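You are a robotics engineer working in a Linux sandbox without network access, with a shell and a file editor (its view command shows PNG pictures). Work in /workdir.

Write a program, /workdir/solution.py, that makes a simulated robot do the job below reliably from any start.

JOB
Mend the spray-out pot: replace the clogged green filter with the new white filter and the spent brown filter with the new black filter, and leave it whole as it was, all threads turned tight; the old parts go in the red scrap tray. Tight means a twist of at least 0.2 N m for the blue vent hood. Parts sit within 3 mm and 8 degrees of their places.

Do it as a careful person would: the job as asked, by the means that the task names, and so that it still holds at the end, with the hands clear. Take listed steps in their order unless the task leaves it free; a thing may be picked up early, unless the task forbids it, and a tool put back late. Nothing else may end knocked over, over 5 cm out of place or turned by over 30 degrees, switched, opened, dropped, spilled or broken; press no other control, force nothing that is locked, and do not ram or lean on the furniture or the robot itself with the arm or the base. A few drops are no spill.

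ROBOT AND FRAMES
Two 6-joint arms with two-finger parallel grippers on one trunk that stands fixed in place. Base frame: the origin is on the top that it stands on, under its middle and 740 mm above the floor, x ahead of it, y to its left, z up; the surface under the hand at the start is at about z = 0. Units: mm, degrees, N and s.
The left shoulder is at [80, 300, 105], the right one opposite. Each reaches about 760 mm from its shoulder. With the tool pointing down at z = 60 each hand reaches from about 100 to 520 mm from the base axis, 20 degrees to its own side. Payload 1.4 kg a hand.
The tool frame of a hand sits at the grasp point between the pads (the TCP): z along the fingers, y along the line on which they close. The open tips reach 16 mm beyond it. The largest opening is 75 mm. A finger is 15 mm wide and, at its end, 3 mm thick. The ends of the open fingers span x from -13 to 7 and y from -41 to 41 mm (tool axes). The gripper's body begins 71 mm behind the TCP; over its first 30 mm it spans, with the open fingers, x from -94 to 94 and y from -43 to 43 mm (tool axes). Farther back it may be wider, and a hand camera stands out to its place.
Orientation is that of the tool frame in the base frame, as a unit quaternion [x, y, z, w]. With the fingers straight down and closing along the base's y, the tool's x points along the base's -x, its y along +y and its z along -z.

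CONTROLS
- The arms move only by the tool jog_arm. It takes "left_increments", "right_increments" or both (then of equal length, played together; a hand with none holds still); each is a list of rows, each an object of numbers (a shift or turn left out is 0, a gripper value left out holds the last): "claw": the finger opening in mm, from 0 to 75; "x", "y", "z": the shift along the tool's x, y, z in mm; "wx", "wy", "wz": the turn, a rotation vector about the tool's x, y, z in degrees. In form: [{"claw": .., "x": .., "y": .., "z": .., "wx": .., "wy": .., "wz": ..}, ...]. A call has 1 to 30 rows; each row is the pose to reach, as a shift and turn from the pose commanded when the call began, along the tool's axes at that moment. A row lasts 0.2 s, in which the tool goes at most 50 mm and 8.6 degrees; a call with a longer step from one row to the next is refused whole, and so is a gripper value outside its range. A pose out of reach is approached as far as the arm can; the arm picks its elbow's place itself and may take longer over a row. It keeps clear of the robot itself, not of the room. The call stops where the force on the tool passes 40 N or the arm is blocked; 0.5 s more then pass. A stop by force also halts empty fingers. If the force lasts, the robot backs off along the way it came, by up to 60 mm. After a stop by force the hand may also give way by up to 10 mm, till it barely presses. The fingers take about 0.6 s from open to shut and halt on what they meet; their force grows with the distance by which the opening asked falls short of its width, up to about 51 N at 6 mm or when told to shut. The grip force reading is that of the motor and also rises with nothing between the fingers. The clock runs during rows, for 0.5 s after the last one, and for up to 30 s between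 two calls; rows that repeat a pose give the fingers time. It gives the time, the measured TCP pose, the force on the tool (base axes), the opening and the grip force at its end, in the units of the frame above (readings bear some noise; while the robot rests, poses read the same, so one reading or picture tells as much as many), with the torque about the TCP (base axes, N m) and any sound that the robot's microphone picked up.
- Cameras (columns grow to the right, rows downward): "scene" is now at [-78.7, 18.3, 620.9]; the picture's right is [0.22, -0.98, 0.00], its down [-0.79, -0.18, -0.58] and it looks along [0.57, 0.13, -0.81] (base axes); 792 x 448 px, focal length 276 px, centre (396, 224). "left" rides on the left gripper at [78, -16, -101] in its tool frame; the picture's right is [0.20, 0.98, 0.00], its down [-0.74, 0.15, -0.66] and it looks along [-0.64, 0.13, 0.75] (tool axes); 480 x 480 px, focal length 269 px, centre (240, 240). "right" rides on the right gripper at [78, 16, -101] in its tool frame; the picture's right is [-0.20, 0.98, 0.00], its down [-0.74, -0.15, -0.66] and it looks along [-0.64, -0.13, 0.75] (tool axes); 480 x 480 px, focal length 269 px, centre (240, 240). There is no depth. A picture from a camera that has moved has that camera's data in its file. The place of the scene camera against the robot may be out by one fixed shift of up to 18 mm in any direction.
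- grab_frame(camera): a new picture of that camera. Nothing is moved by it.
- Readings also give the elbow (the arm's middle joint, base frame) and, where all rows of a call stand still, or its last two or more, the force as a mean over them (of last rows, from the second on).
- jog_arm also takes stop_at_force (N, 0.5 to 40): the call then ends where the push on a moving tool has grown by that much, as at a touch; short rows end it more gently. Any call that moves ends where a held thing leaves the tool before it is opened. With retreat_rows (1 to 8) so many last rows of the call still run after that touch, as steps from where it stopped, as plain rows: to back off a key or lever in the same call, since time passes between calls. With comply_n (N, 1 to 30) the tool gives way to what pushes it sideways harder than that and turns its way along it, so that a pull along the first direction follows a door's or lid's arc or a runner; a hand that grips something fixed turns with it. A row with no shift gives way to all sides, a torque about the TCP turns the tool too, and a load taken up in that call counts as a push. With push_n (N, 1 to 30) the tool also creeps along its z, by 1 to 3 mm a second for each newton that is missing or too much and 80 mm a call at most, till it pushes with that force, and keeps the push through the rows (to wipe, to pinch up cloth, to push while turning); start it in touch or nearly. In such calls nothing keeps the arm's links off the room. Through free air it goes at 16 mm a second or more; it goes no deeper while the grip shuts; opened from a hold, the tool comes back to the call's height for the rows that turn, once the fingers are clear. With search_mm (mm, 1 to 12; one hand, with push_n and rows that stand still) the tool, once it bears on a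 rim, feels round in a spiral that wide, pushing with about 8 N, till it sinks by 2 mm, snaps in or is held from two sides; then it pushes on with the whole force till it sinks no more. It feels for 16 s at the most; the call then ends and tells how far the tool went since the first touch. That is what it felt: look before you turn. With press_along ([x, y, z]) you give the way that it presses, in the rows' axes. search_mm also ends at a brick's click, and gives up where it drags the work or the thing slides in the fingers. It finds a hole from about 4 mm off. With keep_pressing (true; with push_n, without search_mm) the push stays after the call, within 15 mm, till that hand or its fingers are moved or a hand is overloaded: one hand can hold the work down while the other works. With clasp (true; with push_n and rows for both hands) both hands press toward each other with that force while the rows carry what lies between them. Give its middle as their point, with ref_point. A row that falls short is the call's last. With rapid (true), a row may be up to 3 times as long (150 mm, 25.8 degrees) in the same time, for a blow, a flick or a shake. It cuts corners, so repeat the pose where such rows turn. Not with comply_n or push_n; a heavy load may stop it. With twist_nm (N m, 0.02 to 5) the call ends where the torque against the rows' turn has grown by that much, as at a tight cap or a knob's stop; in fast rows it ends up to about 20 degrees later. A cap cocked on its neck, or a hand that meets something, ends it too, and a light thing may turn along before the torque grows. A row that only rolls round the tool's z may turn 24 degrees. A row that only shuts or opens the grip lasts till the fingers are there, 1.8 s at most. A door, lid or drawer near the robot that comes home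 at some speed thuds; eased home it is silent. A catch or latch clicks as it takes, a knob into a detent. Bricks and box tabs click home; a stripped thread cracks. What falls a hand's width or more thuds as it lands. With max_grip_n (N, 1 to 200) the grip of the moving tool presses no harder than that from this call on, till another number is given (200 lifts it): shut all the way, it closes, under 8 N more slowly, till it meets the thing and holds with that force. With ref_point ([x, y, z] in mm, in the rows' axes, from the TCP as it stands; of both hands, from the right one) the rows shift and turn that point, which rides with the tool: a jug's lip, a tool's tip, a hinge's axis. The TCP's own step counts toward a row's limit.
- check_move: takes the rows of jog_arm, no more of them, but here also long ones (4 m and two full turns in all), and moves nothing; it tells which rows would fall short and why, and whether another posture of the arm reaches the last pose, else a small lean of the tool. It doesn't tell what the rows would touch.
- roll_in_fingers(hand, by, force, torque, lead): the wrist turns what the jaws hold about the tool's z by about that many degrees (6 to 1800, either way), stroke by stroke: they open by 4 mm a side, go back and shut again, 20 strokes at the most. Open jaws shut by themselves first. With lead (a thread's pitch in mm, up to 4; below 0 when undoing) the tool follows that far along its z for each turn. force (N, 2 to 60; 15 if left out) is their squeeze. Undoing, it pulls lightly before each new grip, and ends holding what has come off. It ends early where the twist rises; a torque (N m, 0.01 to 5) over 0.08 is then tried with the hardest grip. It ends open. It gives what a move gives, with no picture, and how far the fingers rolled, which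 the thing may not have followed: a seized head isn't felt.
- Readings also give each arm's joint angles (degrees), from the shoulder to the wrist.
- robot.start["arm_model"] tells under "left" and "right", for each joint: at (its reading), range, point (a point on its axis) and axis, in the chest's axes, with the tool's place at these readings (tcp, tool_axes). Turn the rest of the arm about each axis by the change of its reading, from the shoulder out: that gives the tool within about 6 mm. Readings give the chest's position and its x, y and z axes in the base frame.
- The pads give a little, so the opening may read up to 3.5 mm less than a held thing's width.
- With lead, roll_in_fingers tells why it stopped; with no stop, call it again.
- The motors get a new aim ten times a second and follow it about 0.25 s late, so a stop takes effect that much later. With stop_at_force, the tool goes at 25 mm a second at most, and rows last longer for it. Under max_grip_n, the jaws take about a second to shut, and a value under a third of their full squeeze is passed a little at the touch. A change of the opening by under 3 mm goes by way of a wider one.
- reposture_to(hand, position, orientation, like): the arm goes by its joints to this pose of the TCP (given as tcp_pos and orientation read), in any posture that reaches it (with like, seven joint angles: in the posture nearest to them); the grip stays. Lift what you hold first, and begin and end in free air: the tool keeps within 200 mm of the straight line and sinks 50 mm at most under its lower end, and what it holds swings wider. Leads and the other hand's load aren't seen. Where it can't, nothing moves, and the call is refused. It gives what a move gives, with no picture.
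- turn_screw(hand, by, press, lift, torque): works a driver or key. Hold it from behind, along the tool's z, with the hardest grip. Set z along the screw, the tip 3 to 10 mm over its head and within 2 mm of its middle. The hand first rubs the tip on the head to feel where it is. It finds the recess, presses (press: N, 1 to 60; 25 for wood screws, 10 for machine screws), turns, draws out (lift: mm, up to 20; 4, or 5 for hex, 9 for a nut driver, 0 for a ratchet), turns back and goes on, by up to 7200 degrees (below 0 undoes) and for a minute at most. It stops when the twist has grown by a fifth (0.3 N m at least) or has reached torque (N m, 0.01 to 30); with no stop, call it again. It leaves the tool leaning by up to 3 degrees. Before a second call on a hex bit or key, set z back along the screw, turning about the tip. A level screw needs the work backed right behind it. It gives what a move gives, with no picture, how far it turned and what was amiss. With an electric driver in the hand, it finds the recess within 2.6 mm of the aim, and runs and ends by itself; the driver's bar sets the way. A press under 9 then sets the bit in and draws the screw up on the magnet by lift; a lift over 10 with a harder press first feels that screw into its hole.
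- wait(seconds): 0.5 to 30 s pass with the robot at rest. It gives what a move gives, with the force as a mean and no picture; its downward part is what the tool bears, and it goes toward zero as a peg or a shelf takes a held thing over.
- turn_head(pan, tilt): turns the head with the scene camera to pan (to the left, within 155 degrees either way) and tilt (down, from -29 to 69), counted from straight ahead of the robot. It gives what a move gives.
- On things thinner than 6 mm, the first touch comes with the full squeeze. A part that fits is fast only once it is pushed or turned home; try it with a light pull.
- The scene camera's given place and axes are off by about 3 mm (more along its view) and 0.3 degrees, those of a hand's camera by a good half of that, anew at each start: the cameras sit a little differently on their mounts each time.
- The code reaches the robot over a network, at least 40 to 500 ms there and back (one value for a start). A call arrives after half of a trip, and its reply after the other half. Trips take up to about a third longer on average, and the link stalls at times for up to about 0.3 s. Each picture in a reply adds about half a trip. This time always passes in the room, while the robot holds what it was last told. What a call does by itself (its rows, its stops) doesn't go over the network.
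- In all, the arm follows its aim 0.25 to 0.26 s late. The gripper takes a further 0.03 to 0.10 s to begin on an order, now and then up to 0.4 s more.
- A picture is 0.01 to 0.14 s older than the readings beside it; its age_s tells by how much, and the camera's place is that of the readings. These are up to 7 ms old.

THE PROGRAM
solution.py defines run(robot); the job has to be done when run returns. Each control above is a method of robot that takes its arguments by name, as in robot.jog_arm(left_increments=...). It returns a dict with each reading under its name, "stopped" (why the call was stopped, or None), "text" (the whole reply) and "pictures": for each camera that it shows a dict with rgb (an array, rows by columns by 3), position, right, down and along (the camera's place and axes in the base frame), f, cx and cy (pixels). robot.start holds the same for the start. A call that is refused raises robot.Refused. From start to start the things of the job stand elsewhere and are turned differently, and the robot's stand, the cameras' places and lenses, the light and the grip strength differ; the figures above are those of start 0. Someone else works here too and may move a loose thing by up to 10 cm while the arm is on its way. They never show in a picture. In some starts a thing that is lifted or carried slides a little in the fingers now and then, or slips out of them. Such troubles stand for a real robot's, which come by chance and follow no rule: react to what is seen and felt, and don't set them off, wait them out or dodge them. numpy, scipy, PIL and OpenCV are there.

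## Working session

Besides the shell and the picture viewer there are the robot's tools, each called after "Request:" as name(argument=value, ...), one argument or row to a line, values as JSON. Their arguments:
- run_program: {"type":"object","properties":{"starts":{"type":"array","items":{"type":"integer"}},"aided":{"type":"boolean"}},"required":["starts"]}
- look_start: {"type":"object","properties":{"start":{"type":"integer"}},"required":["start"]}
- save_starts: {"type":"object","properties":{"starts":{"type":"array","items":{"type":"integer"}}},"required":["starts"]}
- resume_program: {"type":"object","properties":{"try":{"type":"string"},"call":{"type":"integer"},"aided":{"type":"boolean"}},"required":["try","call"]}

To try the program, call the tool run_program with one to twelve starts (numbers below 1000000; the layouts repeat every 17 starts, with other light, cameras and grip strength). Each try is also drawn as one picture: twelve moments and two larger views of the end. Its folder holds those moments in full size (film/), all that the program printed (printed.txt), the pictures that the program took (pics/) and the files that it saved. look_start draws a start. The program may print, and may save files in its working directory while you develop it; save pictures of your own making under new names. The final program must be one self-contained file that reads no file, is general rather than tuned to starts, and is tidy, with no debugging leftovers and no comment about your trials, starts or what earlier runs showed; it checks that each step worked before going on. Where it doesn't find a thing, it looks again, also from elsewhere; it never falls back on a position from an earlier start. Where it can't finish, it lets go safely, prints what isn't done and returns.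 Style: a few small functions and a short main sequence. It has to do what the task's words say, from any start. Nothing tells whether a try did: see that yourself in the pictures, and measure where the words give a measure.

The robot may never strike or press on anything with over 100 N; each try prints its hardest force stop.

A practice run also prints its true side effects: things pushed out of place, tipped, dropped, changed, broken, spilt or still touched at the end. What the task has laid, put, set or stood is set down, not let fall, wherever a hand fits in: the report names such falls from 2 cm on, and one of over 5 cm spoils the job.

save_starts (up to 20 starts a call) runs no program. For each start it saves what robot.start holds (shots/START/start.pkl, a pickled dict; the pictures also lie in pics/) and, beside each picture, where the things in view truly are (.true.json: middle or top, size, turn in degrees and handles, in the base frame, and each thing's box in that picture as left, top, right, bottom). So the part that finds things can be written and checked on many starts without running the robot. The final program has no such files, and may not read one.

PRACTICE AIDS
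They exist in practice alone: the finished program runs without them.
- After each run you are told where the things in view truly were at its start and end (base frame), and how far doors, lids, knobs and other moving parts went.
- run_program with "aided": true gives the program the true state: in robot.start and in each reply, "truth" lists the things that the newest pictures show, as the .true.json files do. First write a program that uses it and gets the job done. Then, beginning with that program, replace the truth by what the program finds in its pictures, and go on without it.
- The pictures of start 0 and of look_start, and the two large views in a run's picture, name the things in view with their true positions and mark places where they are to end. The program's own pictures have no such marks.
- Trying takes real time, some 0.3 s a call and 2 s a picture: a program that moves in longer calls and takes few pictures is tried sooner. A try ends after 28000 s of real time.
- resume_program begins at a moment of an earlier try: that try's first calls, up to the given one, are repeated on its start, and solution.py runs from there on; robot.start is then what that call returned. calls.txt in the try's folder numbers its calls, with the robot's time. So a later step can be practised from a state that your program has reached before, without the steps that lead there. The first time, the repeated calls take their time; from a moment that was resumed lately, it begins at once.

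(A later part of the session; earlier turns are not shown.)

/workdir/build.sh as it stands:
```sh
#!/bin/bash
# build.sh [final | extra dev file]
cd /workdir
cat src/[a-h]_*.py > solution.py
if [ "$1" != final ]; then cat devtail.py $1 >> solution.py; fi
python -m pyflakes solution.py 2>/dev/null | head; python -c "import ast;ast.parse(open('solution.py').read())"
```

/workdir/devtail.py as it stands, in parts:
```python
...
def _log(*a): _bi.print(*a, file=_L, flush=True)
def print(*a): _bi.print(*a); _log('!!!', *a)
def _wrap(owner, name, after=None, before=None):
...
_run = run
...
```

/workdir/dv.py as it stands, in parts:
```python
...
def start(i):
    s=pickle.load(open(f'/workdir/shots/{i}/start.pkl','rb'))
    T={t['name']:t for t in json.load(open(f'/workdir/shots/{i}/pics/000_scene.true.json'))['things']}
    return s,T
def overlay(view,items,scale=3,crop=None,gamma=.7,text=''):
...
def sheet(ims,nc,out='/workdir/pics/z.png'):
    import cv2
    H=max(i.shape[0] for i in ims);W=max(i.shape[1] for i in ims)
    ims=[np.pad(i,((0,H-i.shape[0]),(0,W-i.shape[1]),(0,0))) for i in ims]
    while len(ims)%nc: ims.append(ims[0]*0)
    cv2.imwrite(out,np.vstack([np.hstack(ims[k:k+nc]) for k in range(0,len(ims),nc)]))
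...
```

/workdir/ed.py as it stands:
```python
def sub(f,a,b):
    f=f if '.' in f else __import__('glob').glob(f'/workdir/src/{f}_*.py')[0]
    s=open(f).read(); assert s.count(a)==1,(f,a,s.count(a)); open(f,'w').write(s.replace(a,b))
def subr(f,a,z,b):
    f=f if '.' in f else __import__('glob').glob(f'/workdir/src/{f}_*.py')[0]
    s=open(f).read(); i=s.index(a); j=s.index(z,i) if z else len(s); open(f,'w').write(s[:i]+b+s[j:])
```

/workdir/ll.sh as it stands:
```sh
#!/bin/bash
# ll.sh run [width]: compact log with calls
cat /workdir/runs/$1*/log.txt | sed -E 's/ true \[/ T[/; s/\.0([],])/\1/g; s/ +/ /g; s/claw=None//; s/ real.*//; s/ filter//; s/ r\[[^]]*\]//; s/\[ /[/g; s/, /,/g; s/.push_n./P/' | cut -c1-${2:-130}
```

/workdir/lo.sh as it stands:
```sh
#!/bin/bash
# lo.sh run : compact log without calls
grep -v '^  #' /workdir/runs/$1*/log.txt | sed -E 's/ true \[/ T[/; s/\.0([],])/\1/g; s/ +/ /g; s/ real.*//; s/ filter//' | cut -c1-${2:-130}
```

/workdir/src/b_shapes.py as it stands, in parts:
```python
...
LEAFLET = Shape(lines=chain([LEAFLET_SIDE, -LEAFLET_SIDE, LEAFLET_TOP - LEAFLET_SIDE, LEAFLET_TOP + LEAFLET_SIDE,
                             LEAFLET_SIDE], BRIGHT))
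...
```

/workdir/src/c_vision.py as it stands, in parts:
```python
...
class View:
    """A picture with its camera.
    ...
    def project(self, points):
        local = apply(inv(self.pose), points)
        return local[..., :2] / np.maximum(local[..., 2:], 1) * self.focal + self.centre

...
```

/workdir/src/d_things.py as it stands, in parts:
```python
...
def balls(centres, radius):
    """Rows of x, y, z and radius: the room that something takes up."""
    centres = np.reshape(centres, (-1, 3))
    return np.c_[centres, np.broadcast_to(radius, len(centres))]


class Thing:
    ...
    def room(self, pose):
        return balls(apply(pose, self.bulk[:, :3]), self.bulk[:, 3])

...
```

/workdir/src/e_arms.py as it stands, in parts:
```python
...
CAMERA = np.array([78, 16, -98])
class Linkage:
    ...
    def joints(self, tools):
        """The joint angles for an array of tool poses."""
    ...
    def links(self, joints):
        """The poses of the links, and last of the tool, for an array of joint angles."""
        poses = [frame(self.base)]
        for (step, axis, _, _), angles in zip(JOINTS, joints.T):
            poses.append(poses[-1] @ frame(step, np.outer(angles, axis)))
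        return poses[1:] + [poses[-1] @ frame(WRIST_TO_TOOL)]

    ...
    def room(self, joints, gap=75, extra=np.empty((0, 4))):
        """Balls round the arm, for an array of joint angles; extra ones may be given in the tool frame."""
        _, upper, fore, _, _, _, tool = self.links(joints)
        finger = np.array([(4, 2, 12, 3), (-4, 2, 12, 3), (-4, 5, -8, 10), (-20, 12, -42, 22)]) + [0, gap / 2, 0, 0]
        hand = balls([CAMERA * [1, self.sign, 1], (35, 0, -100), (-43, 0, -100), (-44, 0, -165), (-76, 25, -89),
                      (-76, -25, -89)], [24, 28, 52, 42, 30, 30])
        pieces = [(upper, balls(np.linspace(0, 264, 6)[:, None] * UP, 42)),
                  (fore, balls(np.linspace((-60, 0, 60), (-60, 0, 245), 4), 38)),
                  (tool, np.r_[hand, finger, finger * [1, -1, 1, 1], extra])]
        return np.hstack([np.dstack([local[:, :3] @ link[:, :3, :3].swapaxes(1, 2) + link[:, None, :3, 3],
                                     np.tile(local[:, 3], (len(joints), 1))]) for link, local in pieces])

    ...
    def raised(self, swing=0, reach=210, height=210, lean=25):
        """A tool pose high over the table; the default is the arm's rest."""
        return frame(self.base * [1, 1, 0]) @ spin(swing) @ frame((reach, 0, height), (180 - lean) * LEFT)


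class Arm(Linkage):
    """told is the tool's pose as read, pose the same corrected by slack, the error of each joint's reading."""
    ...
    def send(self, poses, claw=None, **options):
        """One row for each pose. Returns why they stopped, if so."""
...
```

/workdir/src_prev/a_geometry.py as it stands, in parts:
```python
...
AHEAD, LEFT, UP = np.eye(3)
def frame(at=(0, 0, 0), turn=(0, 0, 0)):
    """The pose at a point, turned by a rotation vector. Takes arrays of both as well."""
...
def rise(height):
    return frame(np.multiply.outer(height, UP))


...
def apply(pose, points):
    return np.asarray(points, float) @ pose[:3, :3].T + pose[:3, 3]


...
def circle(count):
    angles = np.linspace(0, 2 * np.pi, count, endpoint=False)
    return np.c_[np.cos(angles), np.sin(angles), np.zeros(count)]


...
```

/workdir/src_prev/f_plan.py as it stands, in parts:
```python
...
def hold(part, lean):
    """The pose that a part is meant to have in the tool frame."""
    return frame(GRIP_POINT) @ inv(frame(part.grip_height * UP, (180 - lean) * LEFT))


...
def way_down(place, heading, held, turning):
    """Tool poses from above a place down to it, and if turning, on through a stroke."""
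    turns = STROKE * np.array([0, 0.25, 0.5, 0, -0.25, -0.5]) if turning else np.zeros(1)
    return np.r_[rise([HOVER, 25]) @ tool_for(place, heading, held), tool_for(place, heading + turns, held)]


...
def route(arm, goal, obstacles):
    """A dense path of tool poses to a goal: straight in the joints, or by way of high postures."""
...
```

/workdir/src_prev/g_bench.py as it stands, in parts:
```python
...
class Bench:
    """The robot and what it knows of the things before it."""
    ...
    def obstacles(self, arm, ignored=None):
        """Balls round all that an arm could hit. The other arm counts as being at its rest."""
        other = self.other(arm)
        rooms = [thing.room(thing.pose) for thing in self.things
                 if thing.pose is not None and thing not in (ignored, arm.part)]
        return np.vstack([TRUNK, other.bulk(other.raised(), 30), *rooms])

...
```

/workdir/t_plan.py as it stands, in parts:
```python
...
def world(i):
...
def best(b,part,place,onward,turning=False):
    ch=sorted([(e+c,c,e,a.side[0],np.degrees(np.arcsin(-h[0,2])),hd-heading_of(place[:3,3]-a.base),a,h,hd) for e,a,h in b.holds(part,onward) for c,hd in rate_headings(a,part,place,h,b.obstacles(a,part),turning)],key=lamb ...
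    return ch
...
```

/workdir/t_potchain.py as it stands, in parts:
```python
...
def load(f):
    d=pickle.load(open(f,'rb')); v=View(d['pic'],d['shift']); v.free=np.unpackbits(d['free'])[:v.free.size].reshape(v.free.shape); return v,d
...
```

View /workdir/pics/z1.png

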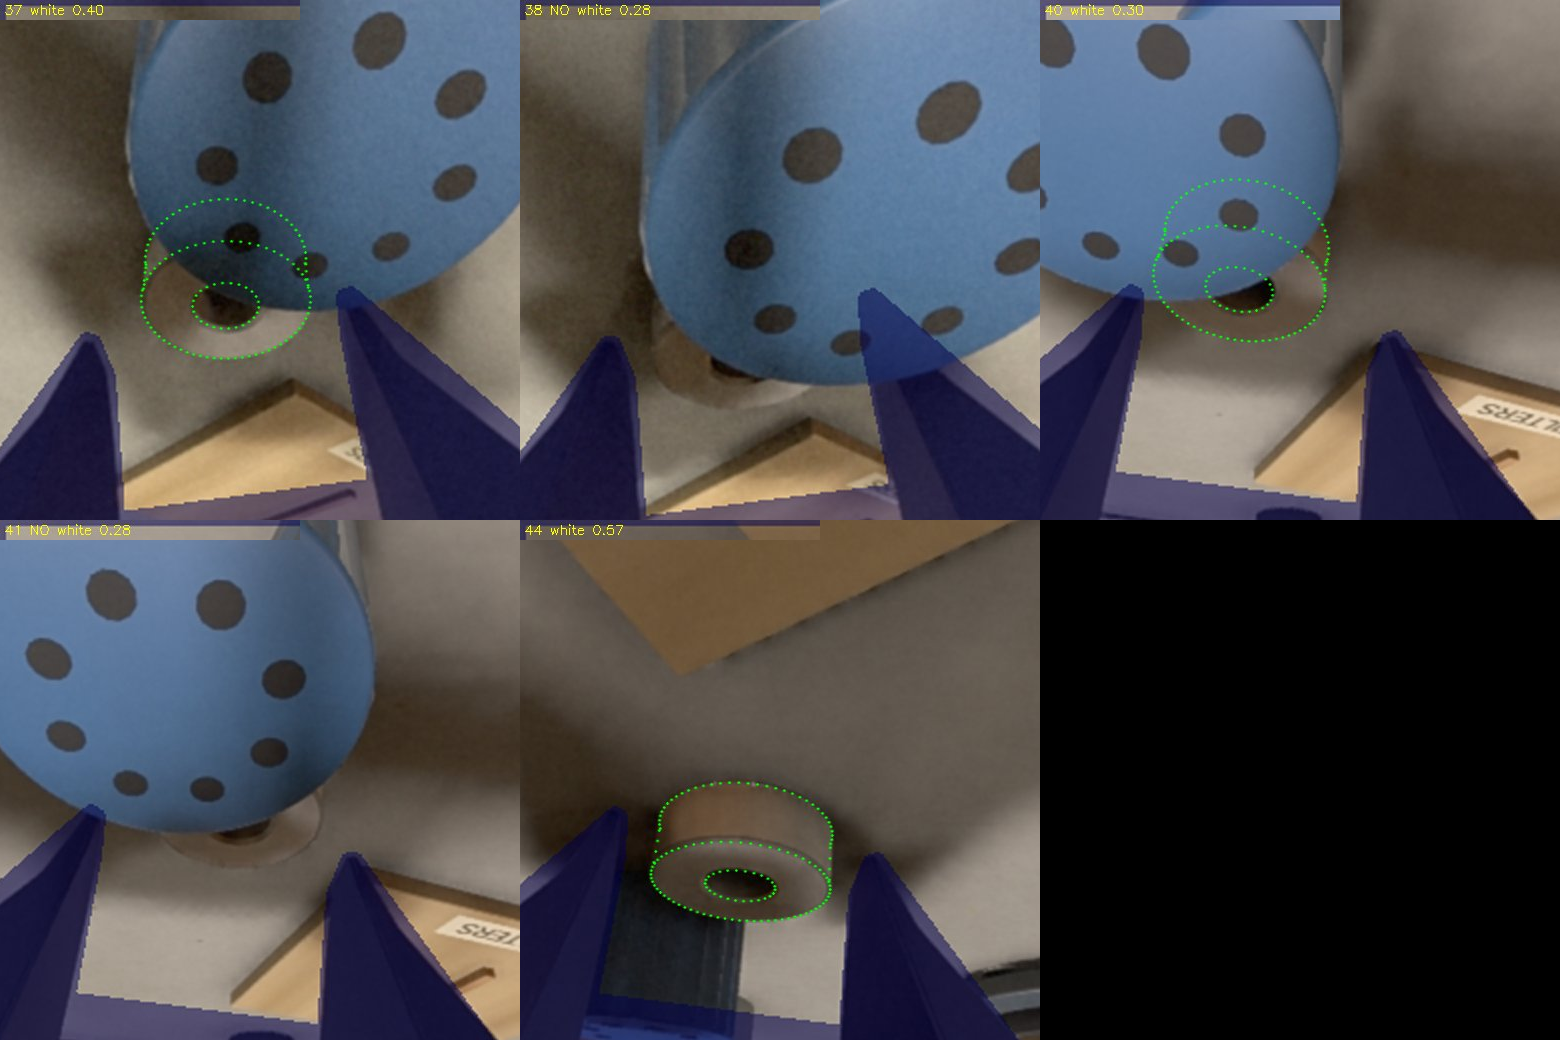

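View /workdir/runs/021_start203/film.png

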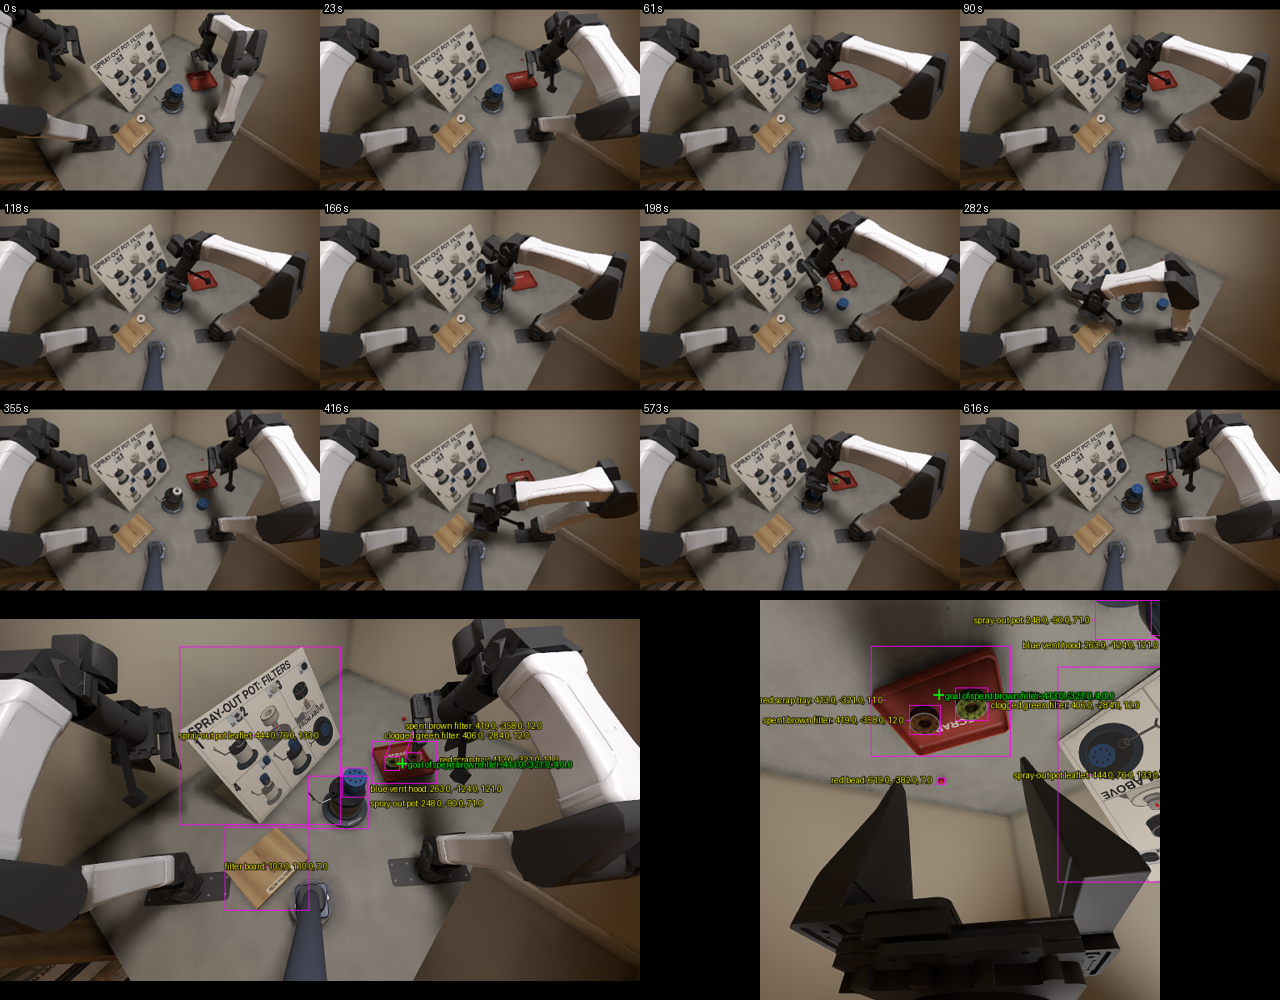

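```bash
cd /workdir && export OMP_NUM_THREADS=1 OPENBLAS_NUM_THREADS=1 && for r in 017_start16 020_start101; do ./ll.sh $r 130 | grep -v check | grep -B2 -A1 leant; done; ./lo.sh 021_start203 200 | grep check | sed -n '1,45p' | awk '{print $4,$5,$6,$7,$8,$9,$10,$11,$12,$13,$14,$15,$16,$17,$18,$19,$20,$21,$22,$23,$24,$25,$26,$27,$28}' | sed -n '1,6p;20,24p;40,45p'; grep -n "^ *214 \|^214" runs/021_start203/calls.txt | cut -c1-300; cat > t_tmp.py <<'E'
from t_plan import *
b,s=world(16)
b.pot.parts=[b.white]; b.white.pose=b.pot.pose; b.hood.pose=frame((220,-280,0)); b.black.pose=frame((132.2,214.7,1.9))
ch=best(b,b.black,b.black.pose,b.pot.pose@rise(16)); print([('%.1f+%.1f %s %.0f %.0f'%c[1:6]) for c in ch[:60:3]])
a=b.arms[0]; a.pose=a.raised(); held=hold(b.black,0); down=way_down(b.black.pose,10,held,False)
path=route(a,down[0],b.obstacles(a))[::33]; J=a.joints(path); room=a.room(J)
lf=b.leaflet.room(b.leaflet.pose)
for p,j,r in zip(path,J,room):
    d=cdist(r[:,:3],lf[:,:3])-lf[:,3]-r[:,3:]
    print(p[:3,3],j,'elbow',r[5,:3],'fore end',r[9,:3],'leaf',d[:,:-1].min().round(),d[:,:-1].min(1).argmin(),'wall',d[:,-1].min().round(),d[:,-1].argmin())
E
python t_tmp.py
```

```text
 v45 #285 black m=0.64 [123.2 203.9 4.4] t[-10.4 11.4] h-1 T[127,208,13] yaw -162.0 tilt 14 tones [-91. -4. 11.] rim -8
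 #287 t403 l n4  p[132.6 209.9 42.8] e[0.1 -1.3 0.2] F[0.8,-0.5,2.4] T[0.03,-0.06,0.04] g64.0 
 TEXT the left forearm leant on something,up to 15 N
 v46 #288 black m=0.67 [122.8 205.3 4.9] t[-10.6 11.4] h-1 T[127,208,13] yaw -162.0 tilt 14 tones [-64. -3. 9.] rim 11
 #289 t405 l n2  p[126.9 208.6 23.6] e[-1.3 -0.5 -0.2] F[0.2,-0.6,2.6] T[-0.03,-0.02,-0.02] g64.0 
 TEXT the left forearm leant on something,up to 7 N
 v47 #290 black m=0.67 [122.7 205.6 4.9] t[-10. 11.5] h-1 T[127,208,13] yaw -162.0 tilt 14 tones [-57. -2. 9.] rim 13
 #291 t408 l n2 claw=0 {'max_grip_n': 15} p[125.7 209.3 22.6] e[-1.2 0.7 -1. ] F[-2.3,-0.4,1.3] T[0.06,-0.11,-0.01] g43.2 
 TEXT the left forearm leant on something,up to 5 N
 held black at [0. 0. -0.] lean 0.0 side 0.0
 #185 t318 r n8  p[270.3 -297.8 209.2] e[0.2 2.2 -0.8] F[2.7,-0.5,2.5] T[-0.02,0.02,0.05] g55.5 
 #219 t330 l n15 claw=64 p[137.7 217.4 85.1] e[2.9 1.9 -2.2] F[1.8,0.2,0.1] T[0.05,0.01,-0.07] g64.0 
 TEXT the left forearm leant on something,up to 6 N
 approach left lean 0 heading 8 rel 60 to [129. 211.1 6.6]
--
 v51 #276 black m=0.66 [124.5 203.2 4.4] t[-10.7 10.9] h-0 T[127,208,13] yaw -162.0 tilt 14 tones [-91. -4. 10.] rim -8
 #278 t353 l n4  p[132.2 211.6 43. ] e[-1.3 1. 0.2] F[-0.8,-1.5,1.6] T[0.05,0.04,0] g64.0 
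 TEXT the left forearm leant on something,up to 5 N
 v52 #279 black m=0.65 [123.8 204.5 4.7] t[-10. 10.9] h-0 T[127,208,13] yaw -162.0 tilt 14 tones [-59. -3. 9.] rim 16
[133.1 211.5 21.1] lean 13 rel -61 n22 (row 21: the arm would meet the robot's body; short by 27.0 mm and 0.0 degrees; no
[135.4 217.8 21.5] lean 19 rel -61 n22 (row 20: the arm would meet the robot's body; short by 7.0 mm and 3.0 degrees; no
[133.7 213.1 21.6] lean 7 rel -61 n22 (row 21: the arm would meet the robot's body; short by 27.0 mm and 0.0 degrees; no
[134.7 211.1 20.9] lean 16 rel -48 n22 (row 21: the arm would meet the robot's body; short by 25.0 mm and 0.0 degrees; no
[135. 216.5 21.7] lean 13 rel -61 n22 (row 21: the arm would meet the robot's body; short by 37.0 mm and 0.0 degrees; no
[135.9 219.1 21.2] lean 25 rel -61 n22 (row 20: the arm would meet the robot's body; short by 10.0 mm and 4.0 degrees; no
[135.7 222.5 19.8] lean 39 rel -43 n22 (row 19: the arm would meet the robot's body; short by 3.0 mm and 2.0 degrees; no
[134.3 217.7 21.7] lean 8 rel 59 n22 (row 20: the arm would meet the robot's body; short by 6.0 mm and 1.0 degrees; no
[136.8 218.5 21.1] lean 13 rel 71 n22 (row 20: the arm would meet the robot's body; short by 5.0 mm and 2.0 degrees; no
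[132.7 214. 21.7] lean 15 rel 104 n22 (row 20: the arm would meet the robot's body; short by 7.0 mm and 2.0 degrees; no
[135.6 220. 20.9] lean 28 rel -45 n22 (row 21: the arm would meet the robot's body; short by 35.0 mm and 0.0 degrees; no
[136.6 221.5 20.1] lean 36 rel -61 n22 (row 19: the arm would meet the robot's body; short by 9.0 mm and 5.0 degrees; no
[131.1 214.2 21.5] lean 19 rel 91 n22 (row 20: the arm would meet the robot's body; short by 13.0 mm and 3.0 degrees; no
[135.4 217.8 21.5] lean 19 rel -77 n22 (row 20: the arm would meet the robot's body; short by 14.0 mm and 7.0 degrees; no
[132.7 216.6 21.8] lean 9 rel 75 n22 (row 19: the arm would meet the robot's body; short by 4.0 mm and 1.0 degrees; no
[136.2 218.9 21.1] lean 25 rel -77 n22 (row 20: the arm would meet the robot's body; short by 16.0 mm and 8.0 degrees; no
[129.1 201.5 20.5] lean 34 rel 22 n22 (row 21: the arm would meet the other arm; short by 17.0 mm and 0.0 degrees; no
214:214 329.8 s jog_arm
['3.2+0.7 r 36 30', '1.9+3.2 l 12 60', '0.8+4.5 l -24 -60', '2.2+3.2 l 12 45', '4.3+1.1 l 28 -60', '1.4+4.0 l 0 -60', '4.8+0.7 r 36 0', '5.3+0.4 r 32 30', '1.3+4.5 l -24 -45', '2.8+3.0 l 16 45', '2.6+3.5 l 6 75', '3.1+3.0 l 20 -60', '5.0+1.2 l 32 -60', '3.4+3.0 l 16 75', '5.3+1.2 l 32 -75', '5.4+1.1 l 28 -90', '2.3+4.5 l -8 -45', '3.9+3.0 l 20 -75', '3.9+3.0 l 20 45', '2.7+4.5 l -16 -90']
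[270. 300. 210.] [  0.  -23.1 103.9  74.3   0.    0. ] elbow [-23.8 300.  347.7] fore end [208.3 300.  446.5] leaf -9.0 23 wall 47.0 14
[255.1 300.  249.9] [  0.  -29.3  99.4  76.8   0.    0. ] elbow [-49.2 300.  335.2] fore end [160.6 300.  475.3] leaf 13.0 21 wall 69.0 14
[232.5 300.  286.8] [  0.  -35.5  94.8  79.4   0.    0. ] elbow [-73.1 300.  320.1] fore end [107.1 300.  496.6] leaf 42.0 21 wall 90.0 19
[228.7 279.2 290. ] [ -7.  -36.   94.4  79.6   0.    0. ] elbow [-74.2 316.6 318.5] fore end [101.6 294.9 498.1] leaf 53.0 21 wall 104.0 19
[224.4 256.6 290. ] [-14.8 -36.   94.4  79.6   0.   -0. ] elbow [-70.8 334.5 318.5] fore end [100.5 289.3 498.1] leaf 51.0 17 wall 119.0 19
[217.  234.9 290. ] [-22.5 -36.   94.4  79.6   0.    0. ] elbow [-64.9 351.8 318.5] fore end [ 98.7 284.  498.1] leaf 45.0 17 wall 136.0 19
[206.8 214.3 290. ] [-30.3 -36.   94.4  79.6   0.    0. ] elbow [-56.8 368.2 318.5] fore end [ 96.2 278.9 498.1] leaf 51.0 17 wall 155.0 19
[200.8 202.7 266.9] [-33.5 -35.4  98.7  79.    0.   -4.5] elbow [-50.8 373.3 320.2] fore end [109.1 267.5 484. ] leaf 48.0 17 wall 164.0 19
[195.7 199.1 227.8] [-33.5 -34.3 106.   78.1   0.  -12.1] elbow [-47.5 371.1 323. ] fore end [130.7 253.2 457.1] leaf 44.0 17 wall 167.0 19
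[186.4 198.5 189.7] [-33.5 -33.2 113.3  77.1  -0.  -19.8] elbow [-44.  368.8 325.8] fore end [148.6 241.4 427.3] leaf 35.0 14 wall 165.0 14
[173.2 200.8 153.2] [-33.5 -32.2 120.6  76.1   0.  -27.5] elbow [-40.5 366.5 328.5] fore end [162.3 232.3 395.3] leaf 20.0 14 wall 162.0 14
[156.2 206.  118.6] [-33.5 -31.1 127.9  75.1   0.  -35.1] elbow [-37.  364.2 331.1] fore end [171.8 226.1 361.7] leaf 17.0 14 wall 161.0 14
[135.7 214.1  86.7] [-33.5 -30.  135.2  74.1   0.  -42.8] elbow [-33.5 361.8 333.6] fore end [176.8 222.7 327.4] leaf 7.0 15 wall 161.0 14
```

```bash
cd /workdir && cat > exp6.py <<'E'
def dev_run(robot):
    for k,(pan,tilt) in enumerate(((60,40),(100,35),(135,35))):
        r=robot.turn_head(pan=pan,tilt=tilt); _log(r['text'][-600:])
        p=robot.grab_frame(camera='scene')['pictures']['scene']; cv2.imwrite(f'look{k}.png',p['rgb'][:,:,::-1]); _pickle.dump(p,open(f'look{k}.pkl','wb'))
E
./build.sh exp6.py
```

```text
(no output)
```

Request:
resume_program(
  try="021_start203",
  call=214,
  aided=true,
)

```text
start 203: the program ran to its end; ended at 335 s after 6 calls; force stops 0; side effects: none; picture: runs/022_start203/film.png
truly, at the start (base frame, mm): spray-out pot middle [248.0, -90.0, 71.0], turned -68.0 degrees; white filter middle [168.0, 70.0, 17.0], turned 128.0 degrees; black filter middle [127.0, 208.0, 13.0], turned -162.0 degrees; blue vent hood middle [262.0, -125.0, 121.0], turned -68.0 degrees; scrap tray top [413.0, -321.0, 4.0], turned -81.0 degrees; red scrap tray middle [413.0, -321.0, 11.0], turned -81.0 degrees; red bead middle [619.0, -382.0, 7.0], turned -44.0 degrees; spray-out pot leaflet middle [438.0, 77.0, 133.0], turned -39.0 degrees; filter board middle [103.0, 110.0, 7.0], turned -48.0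 degrees
truly, at the end (base frame, mm): spray-out pot middle [248.0, -90.0, 71.0], turned -67.0 degrees; clogged green filter middle [406.0, -284.0, 12.0], turned -154.0 degrees; spent brown filter middle [419.0, -358.0, 12.0], turned -148.0 degrees; scrap tray top [413.0, -321.0, 4.0], turned -81.0 degrees; red scrap tray middle [413.0, -321.0, 11.0], turned -81.0 degrees; spray-out pot leaflet middle [444.0, 76.0, 133.0], turned -39.0 degrees; red bead middle [619.0, -382.0, 7.0], turned -44.0 degrees
```

```bash
cd /workdir && export OMP_NUM_THREADS=1 && cat > t_tmp.py <<'E'
from t_plan import *
b,s=world(16); a=b.arms[0]
tool=way_down(frame((132.2,214.7,1.9)),10,hold(b.black,0),False)[0]; tool[:3,3]=(140,218.3,83.1)
room=a.room(a.joints(tool[None]))[0]; ims=[]
for k in range(3):
    v=View(pickle.load(open(f'runs/022_start203/look{k}.pkl','rb'))); im=overlay(v,[(LEAFLET,b.leaflet.pose)],1.6,gamma=.6)
    for r in room:
        d=apply(inv(v.pose),r[:3]); 
        if d[2]>50: cv2.circle(im,tuple((v.project(r[:3])*1.6).astype(int)),int(r[3]/norm(d)*v.focal*1.6),(0,255,255),1)
    ims.append(im)
sheet(ims[:2],1)
E
python t_tmp.py; tail -8 runs/022_start203/log.txt | cut -c1-200
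```

```text
right_finger_gap: 55.2
right_finger_force: 0.1
right_joint angles: [0.6, -24.0, 0.0, 103.2, 71.6, 88.5, 0.8]
right_elbow: [-27.1, -301.0, 346.0]
chest position: [0.1, 0.1, 105.0]
chest axes: [[1.0, 0.0, 0.0], [0.0, 1.0, 0.0], [0.0, 0.0, 1.0]]
head pan, tilt: [135.1, 35.0]
end real 436s cpu 1s
```

View /workdir/pics/z.png

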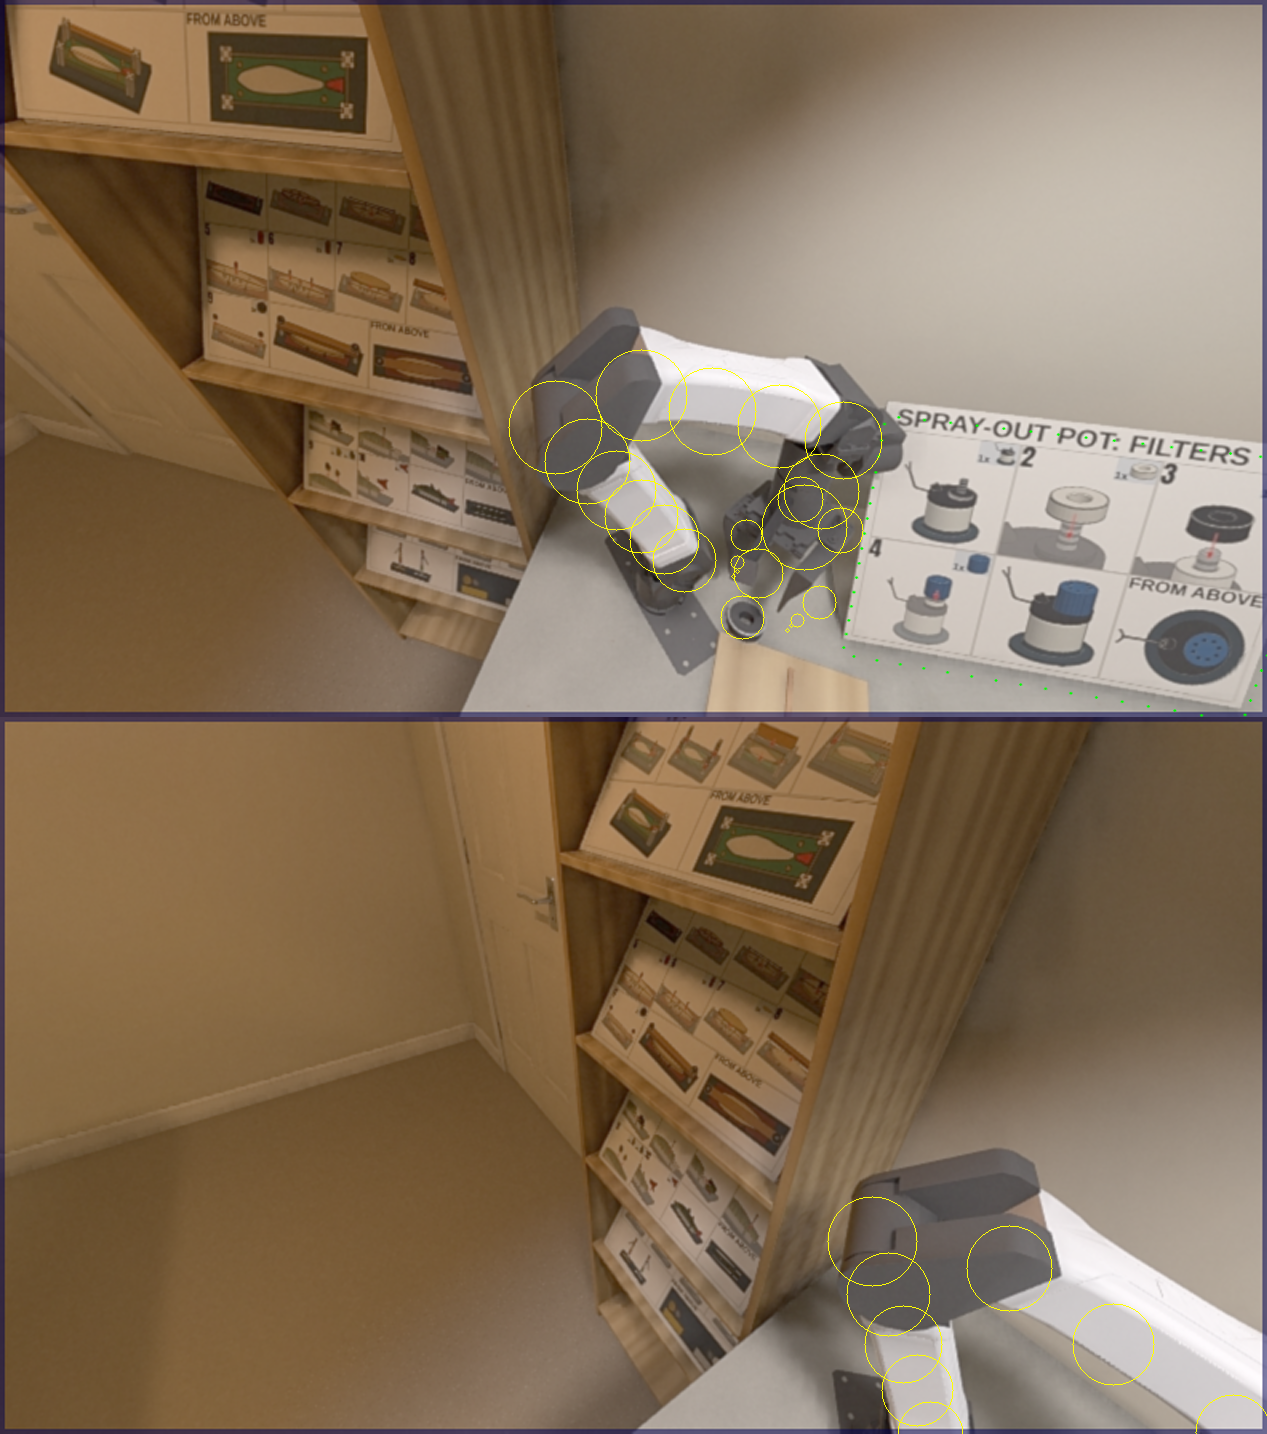

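```bash
cd /workdir && export OMP_NUM_THREADS=1 && cat > t_tmp2.py <<'E'
from t_plan import *
V=[View(pickle.load(open(f'runs/022_start203/look{k}.pkl','rb'))) for k in range(3)]
def hit(v,px,z):
    d=v.pose[:3,:3]@np.r_[(np.array(px)-v.centre)/v.focal,1]; o=v.pose[:3,3]; return o+d*(z-o[2])/d[2]
print('table edge',hit(V[0],(545/1.6,530/1.6),0),hit(V[0],(465/1.6,712/1.6),0),'wall corner',hit(V[0],(575/1.6,490/1.6),0))
for z in (0,-200,-400,-740): print(z,'panel front edge',hit(V[1],(750/1.6,(1335-717)/1.6),z))
for f in sorted(glob.glob('runs/021_start203/ov/*.pkl'))[38:50]:
    print(f[-7:-4],pickle.load(open(f,'rb'))['truth']['spray-out pot leaflet']['centre'],end=' ')
im=cv2.resize((255*(V[0].rgb/255)**.6)[170:430,400:640,::-1].astype(np.uint8),None,fx=4,fy=4,interpolation=cv2.INTER_CUBIC)
s,T=start(16); im2=cv2.resize((255*(View(s['pictures']['scene']).rgb/255)**.6)[0:260,400:700,::-1].astype(np.uint8),None,fx=4,fy=4,interpolation=cv2.INTER_CUBIC)
sheet([im,im2],2)
E
python t_tmp2.py
```

```text
table edge [-38.8 471.    0. ] [-199.7  308.4    0. ] wall corner [ 28.7 511.9   0. ]
0 panel front edge [-76.6 441.9   0. ]
-200 panel front edge [ -45.6  546.4 -200. ]
-400 panel front edge [ -14.6  650.8 -400. ]
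-740 panel front edge [  38.1  828.4 -740. ]
041 [438.0, 77.0, 133.0] 042 [438.0, 77.0, 133.0] 043 [438.0, 77.0, 133.0] 044 [444.0, 76.0, 133.0] 045 [444.0, 76.0, 133.0] 046 [444.0, 76.0, 133.0] 047 [444.0, 76.0, 133.0] 049 [444.0, 76.0, 133.0] 050 [444.0, 76.0, 133.0] 051 [444.0, 76.0, 133.0] 052 [444.0, 76.0, 133.0] 053 [444.0, 76.0, 133.0] 
```

View /workdir/pics/z.png

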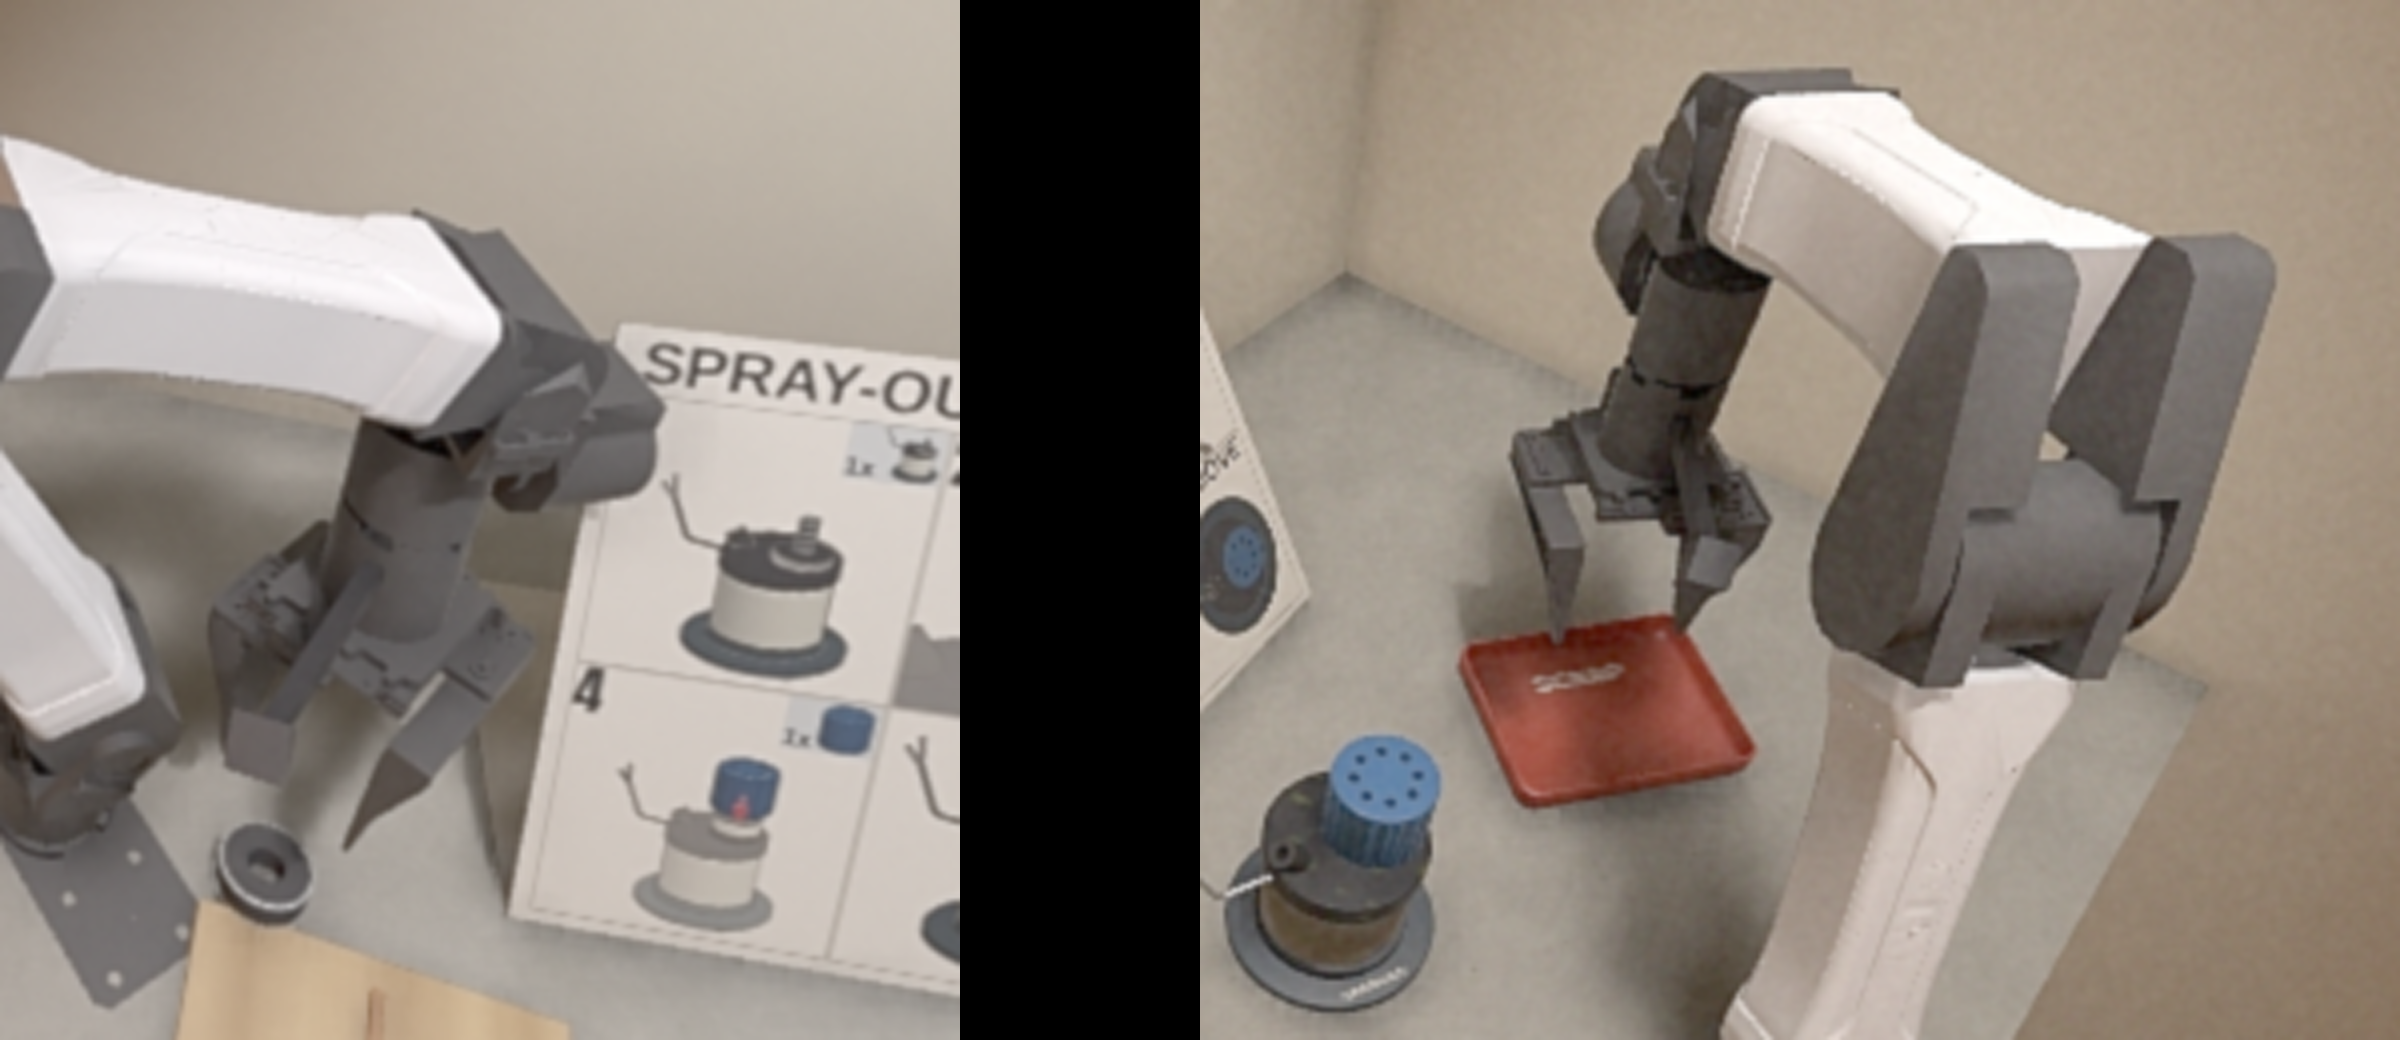

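```bash
cd /workdir && export OMP_NUM_THREADS=1 OPENBLAS_NUM_THREADS=1 && python - <<'E'
from ed import *
sub('e','''        _, upper, fore, _, _, _, tool = self.links(joints)
''','''        _, upper, fore, wrist, _, _, tool = self.links(joints)
''')
subr('e','''        hand = balls([CAMERA''','''        return np.hstack([np.dstack''','''        body = np.array([(35, 0, -100, 28), (-43, 0, -100, 52), (-44, 0, -165, 42), (-76, 25, -89, 30), (-76, -25, -89, 30)])
        line_of_sight = balls(np.outer([0.4, 0.6, 1], CAMERA * [1, self.sign, 1]), [10, 10, 24])
        pieces = [(upper, balls(np.linspace(0, 264, 6)[:, None] * UP, 42)),
                  (fore, balls(np.linspace((-60, 0, 60), (-60, 0, 245), 4), 38)), (wrist, balls((-66, 0, 74), 45)),
                  (tool, np.r_[body, line_of_sight, finger, finger * [1, -1, 1, 1], extra])]
''')
E
python t_tmp.py; cp o2.txt o1.txt; python t_plan.py > o2.txt; paste -d'\n' o1.txt o2.txt | sed 's/ [0-9]*s$//' | uniq -u
```

```text
16 | hood 0.1+0.0 r 20 0 spot [100. -80.] | green 0.1+0.3 r 20 0 | white 0.4+0.1 r 20 0 | black 2.6+0.7 r 36 15
16 | hood 0.1+0.0 r 20 0 spot [120. -80.] | green 0.1+0.3 r 20 0 | white 0.4+0.1 r 20 0 | black 3.7+0.7 r 36 15
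```

View /workdir/pics/z.png

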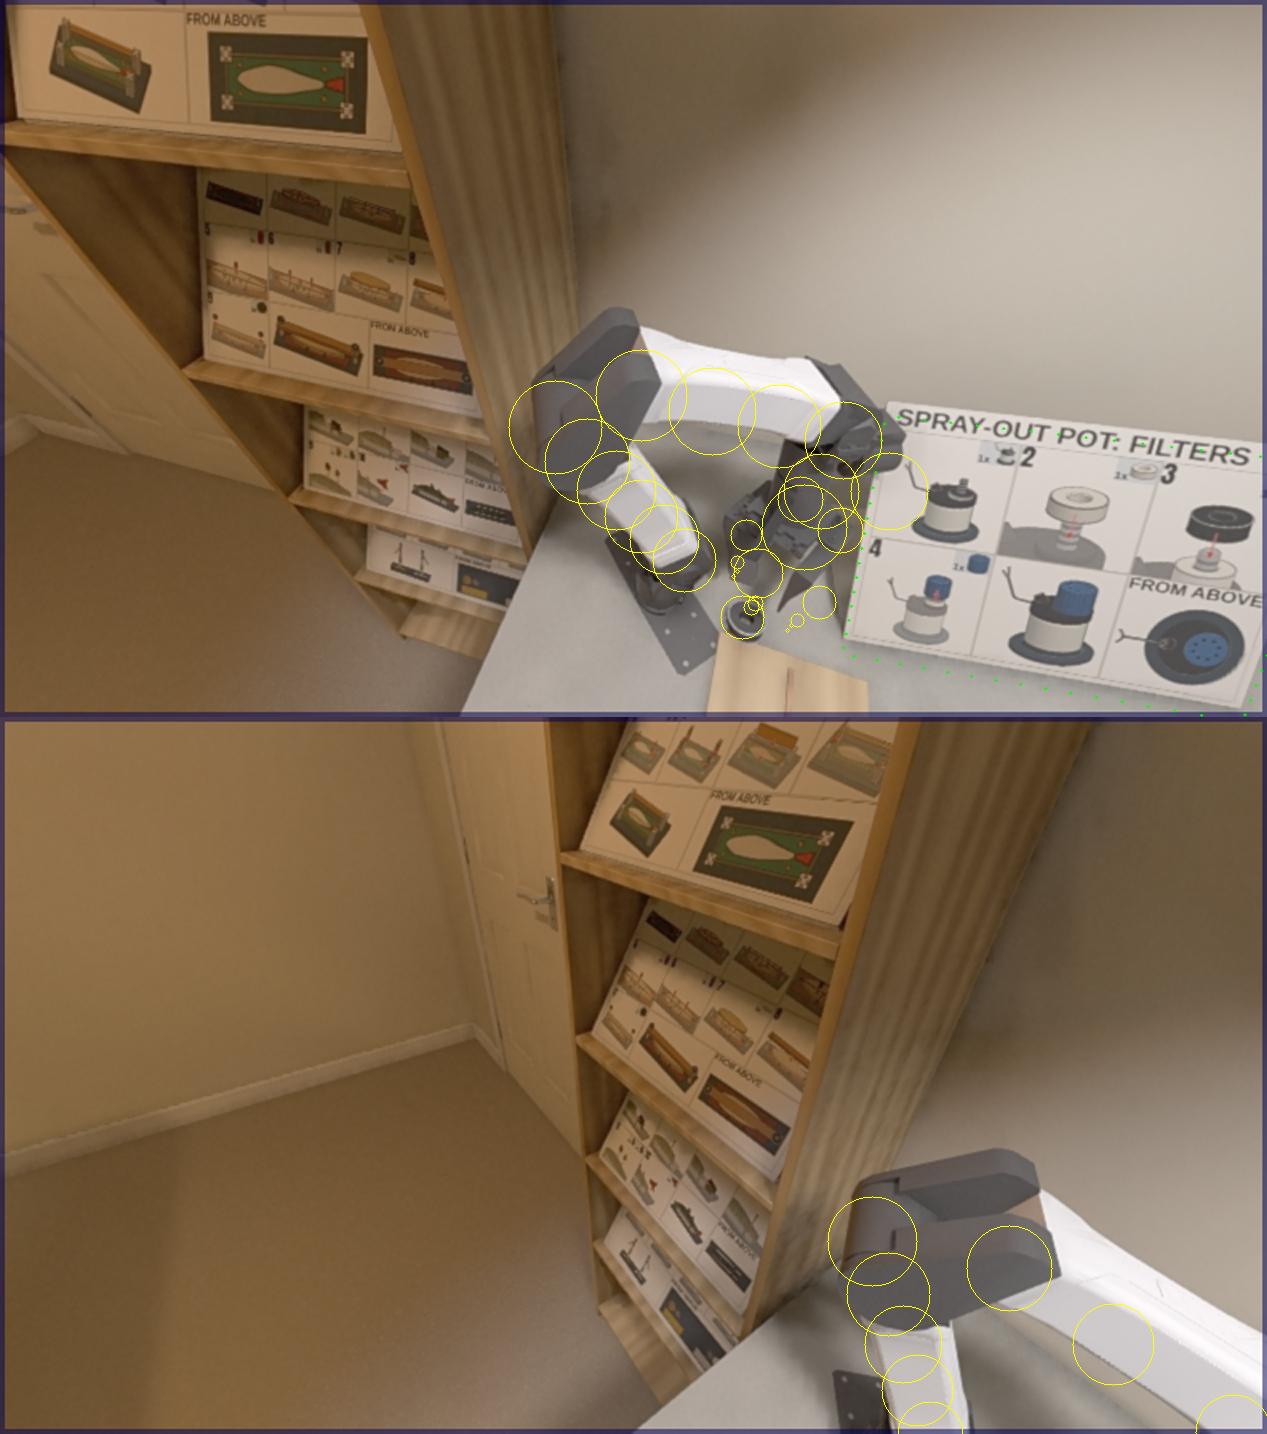

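```bash
cd /workdir && cat > exp7.py <<'E'
# development only: drop parts on purpose
_plan = {}
def _drop(arm):
    _log(f'@@@ drop {arm.part.name} at {arm.pose[:3,3]}')
    part, arm.part = arm.part, None
    arm.send(np.array([arm.pose] * 2), arm.gap + 7); arm.part = part
    arm.send(np.array([arm.pose] * 3), 0)
    _log('@@@ still held')
def _due(arm, mode):
    if arm.part is None: return False
    key = arm.part.name + ('2' if arm.part.name == 'hood' and _N.get('on') else '')
    if _plan.get(key) == mode: del _plan[key]; return True
_back = Arm.back_off
def _back2(arm):
    _back(arm)
    if _due(arm, 'lift'): _drop(arm)
Arm.back_off = _back2
_travel = Bench.travel
def _travel2(b, arm, path, claw=None):
    if _due(arm, 'mid'):
        _travel(b, arm, path[:int(len(path) * _N['rng'].uniform(.15, .7))], claw); _drop(arm)
    _travel(b, arm, path, claw)
    if _due(arm, 'hover'): _drop(arm)
Bench.travel = _travel2
_wrap(globals(), 'screw_on', before=lambda b: _N.update(on=True))
def dev_run(robot):
    rng = _N['rng'] = np.random.default_rng(int(robot.start['pictures']['scene']['rgb'].astype(int).sum()))
    for key in rng.choice(['hood', 'brown filter', 'green filter', 'white filter', 'black filter', 'hood2'], 4, replace=False):
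        _plan[str(key)] = str(rng.choice(['lift', 'mid', 'hover'], p=MODES))
    _log('@@@', _plan); _run(robot)
MODES = (.55, .3, .15)
E
./build.sh exp7.py
```

```text
(no output)
```

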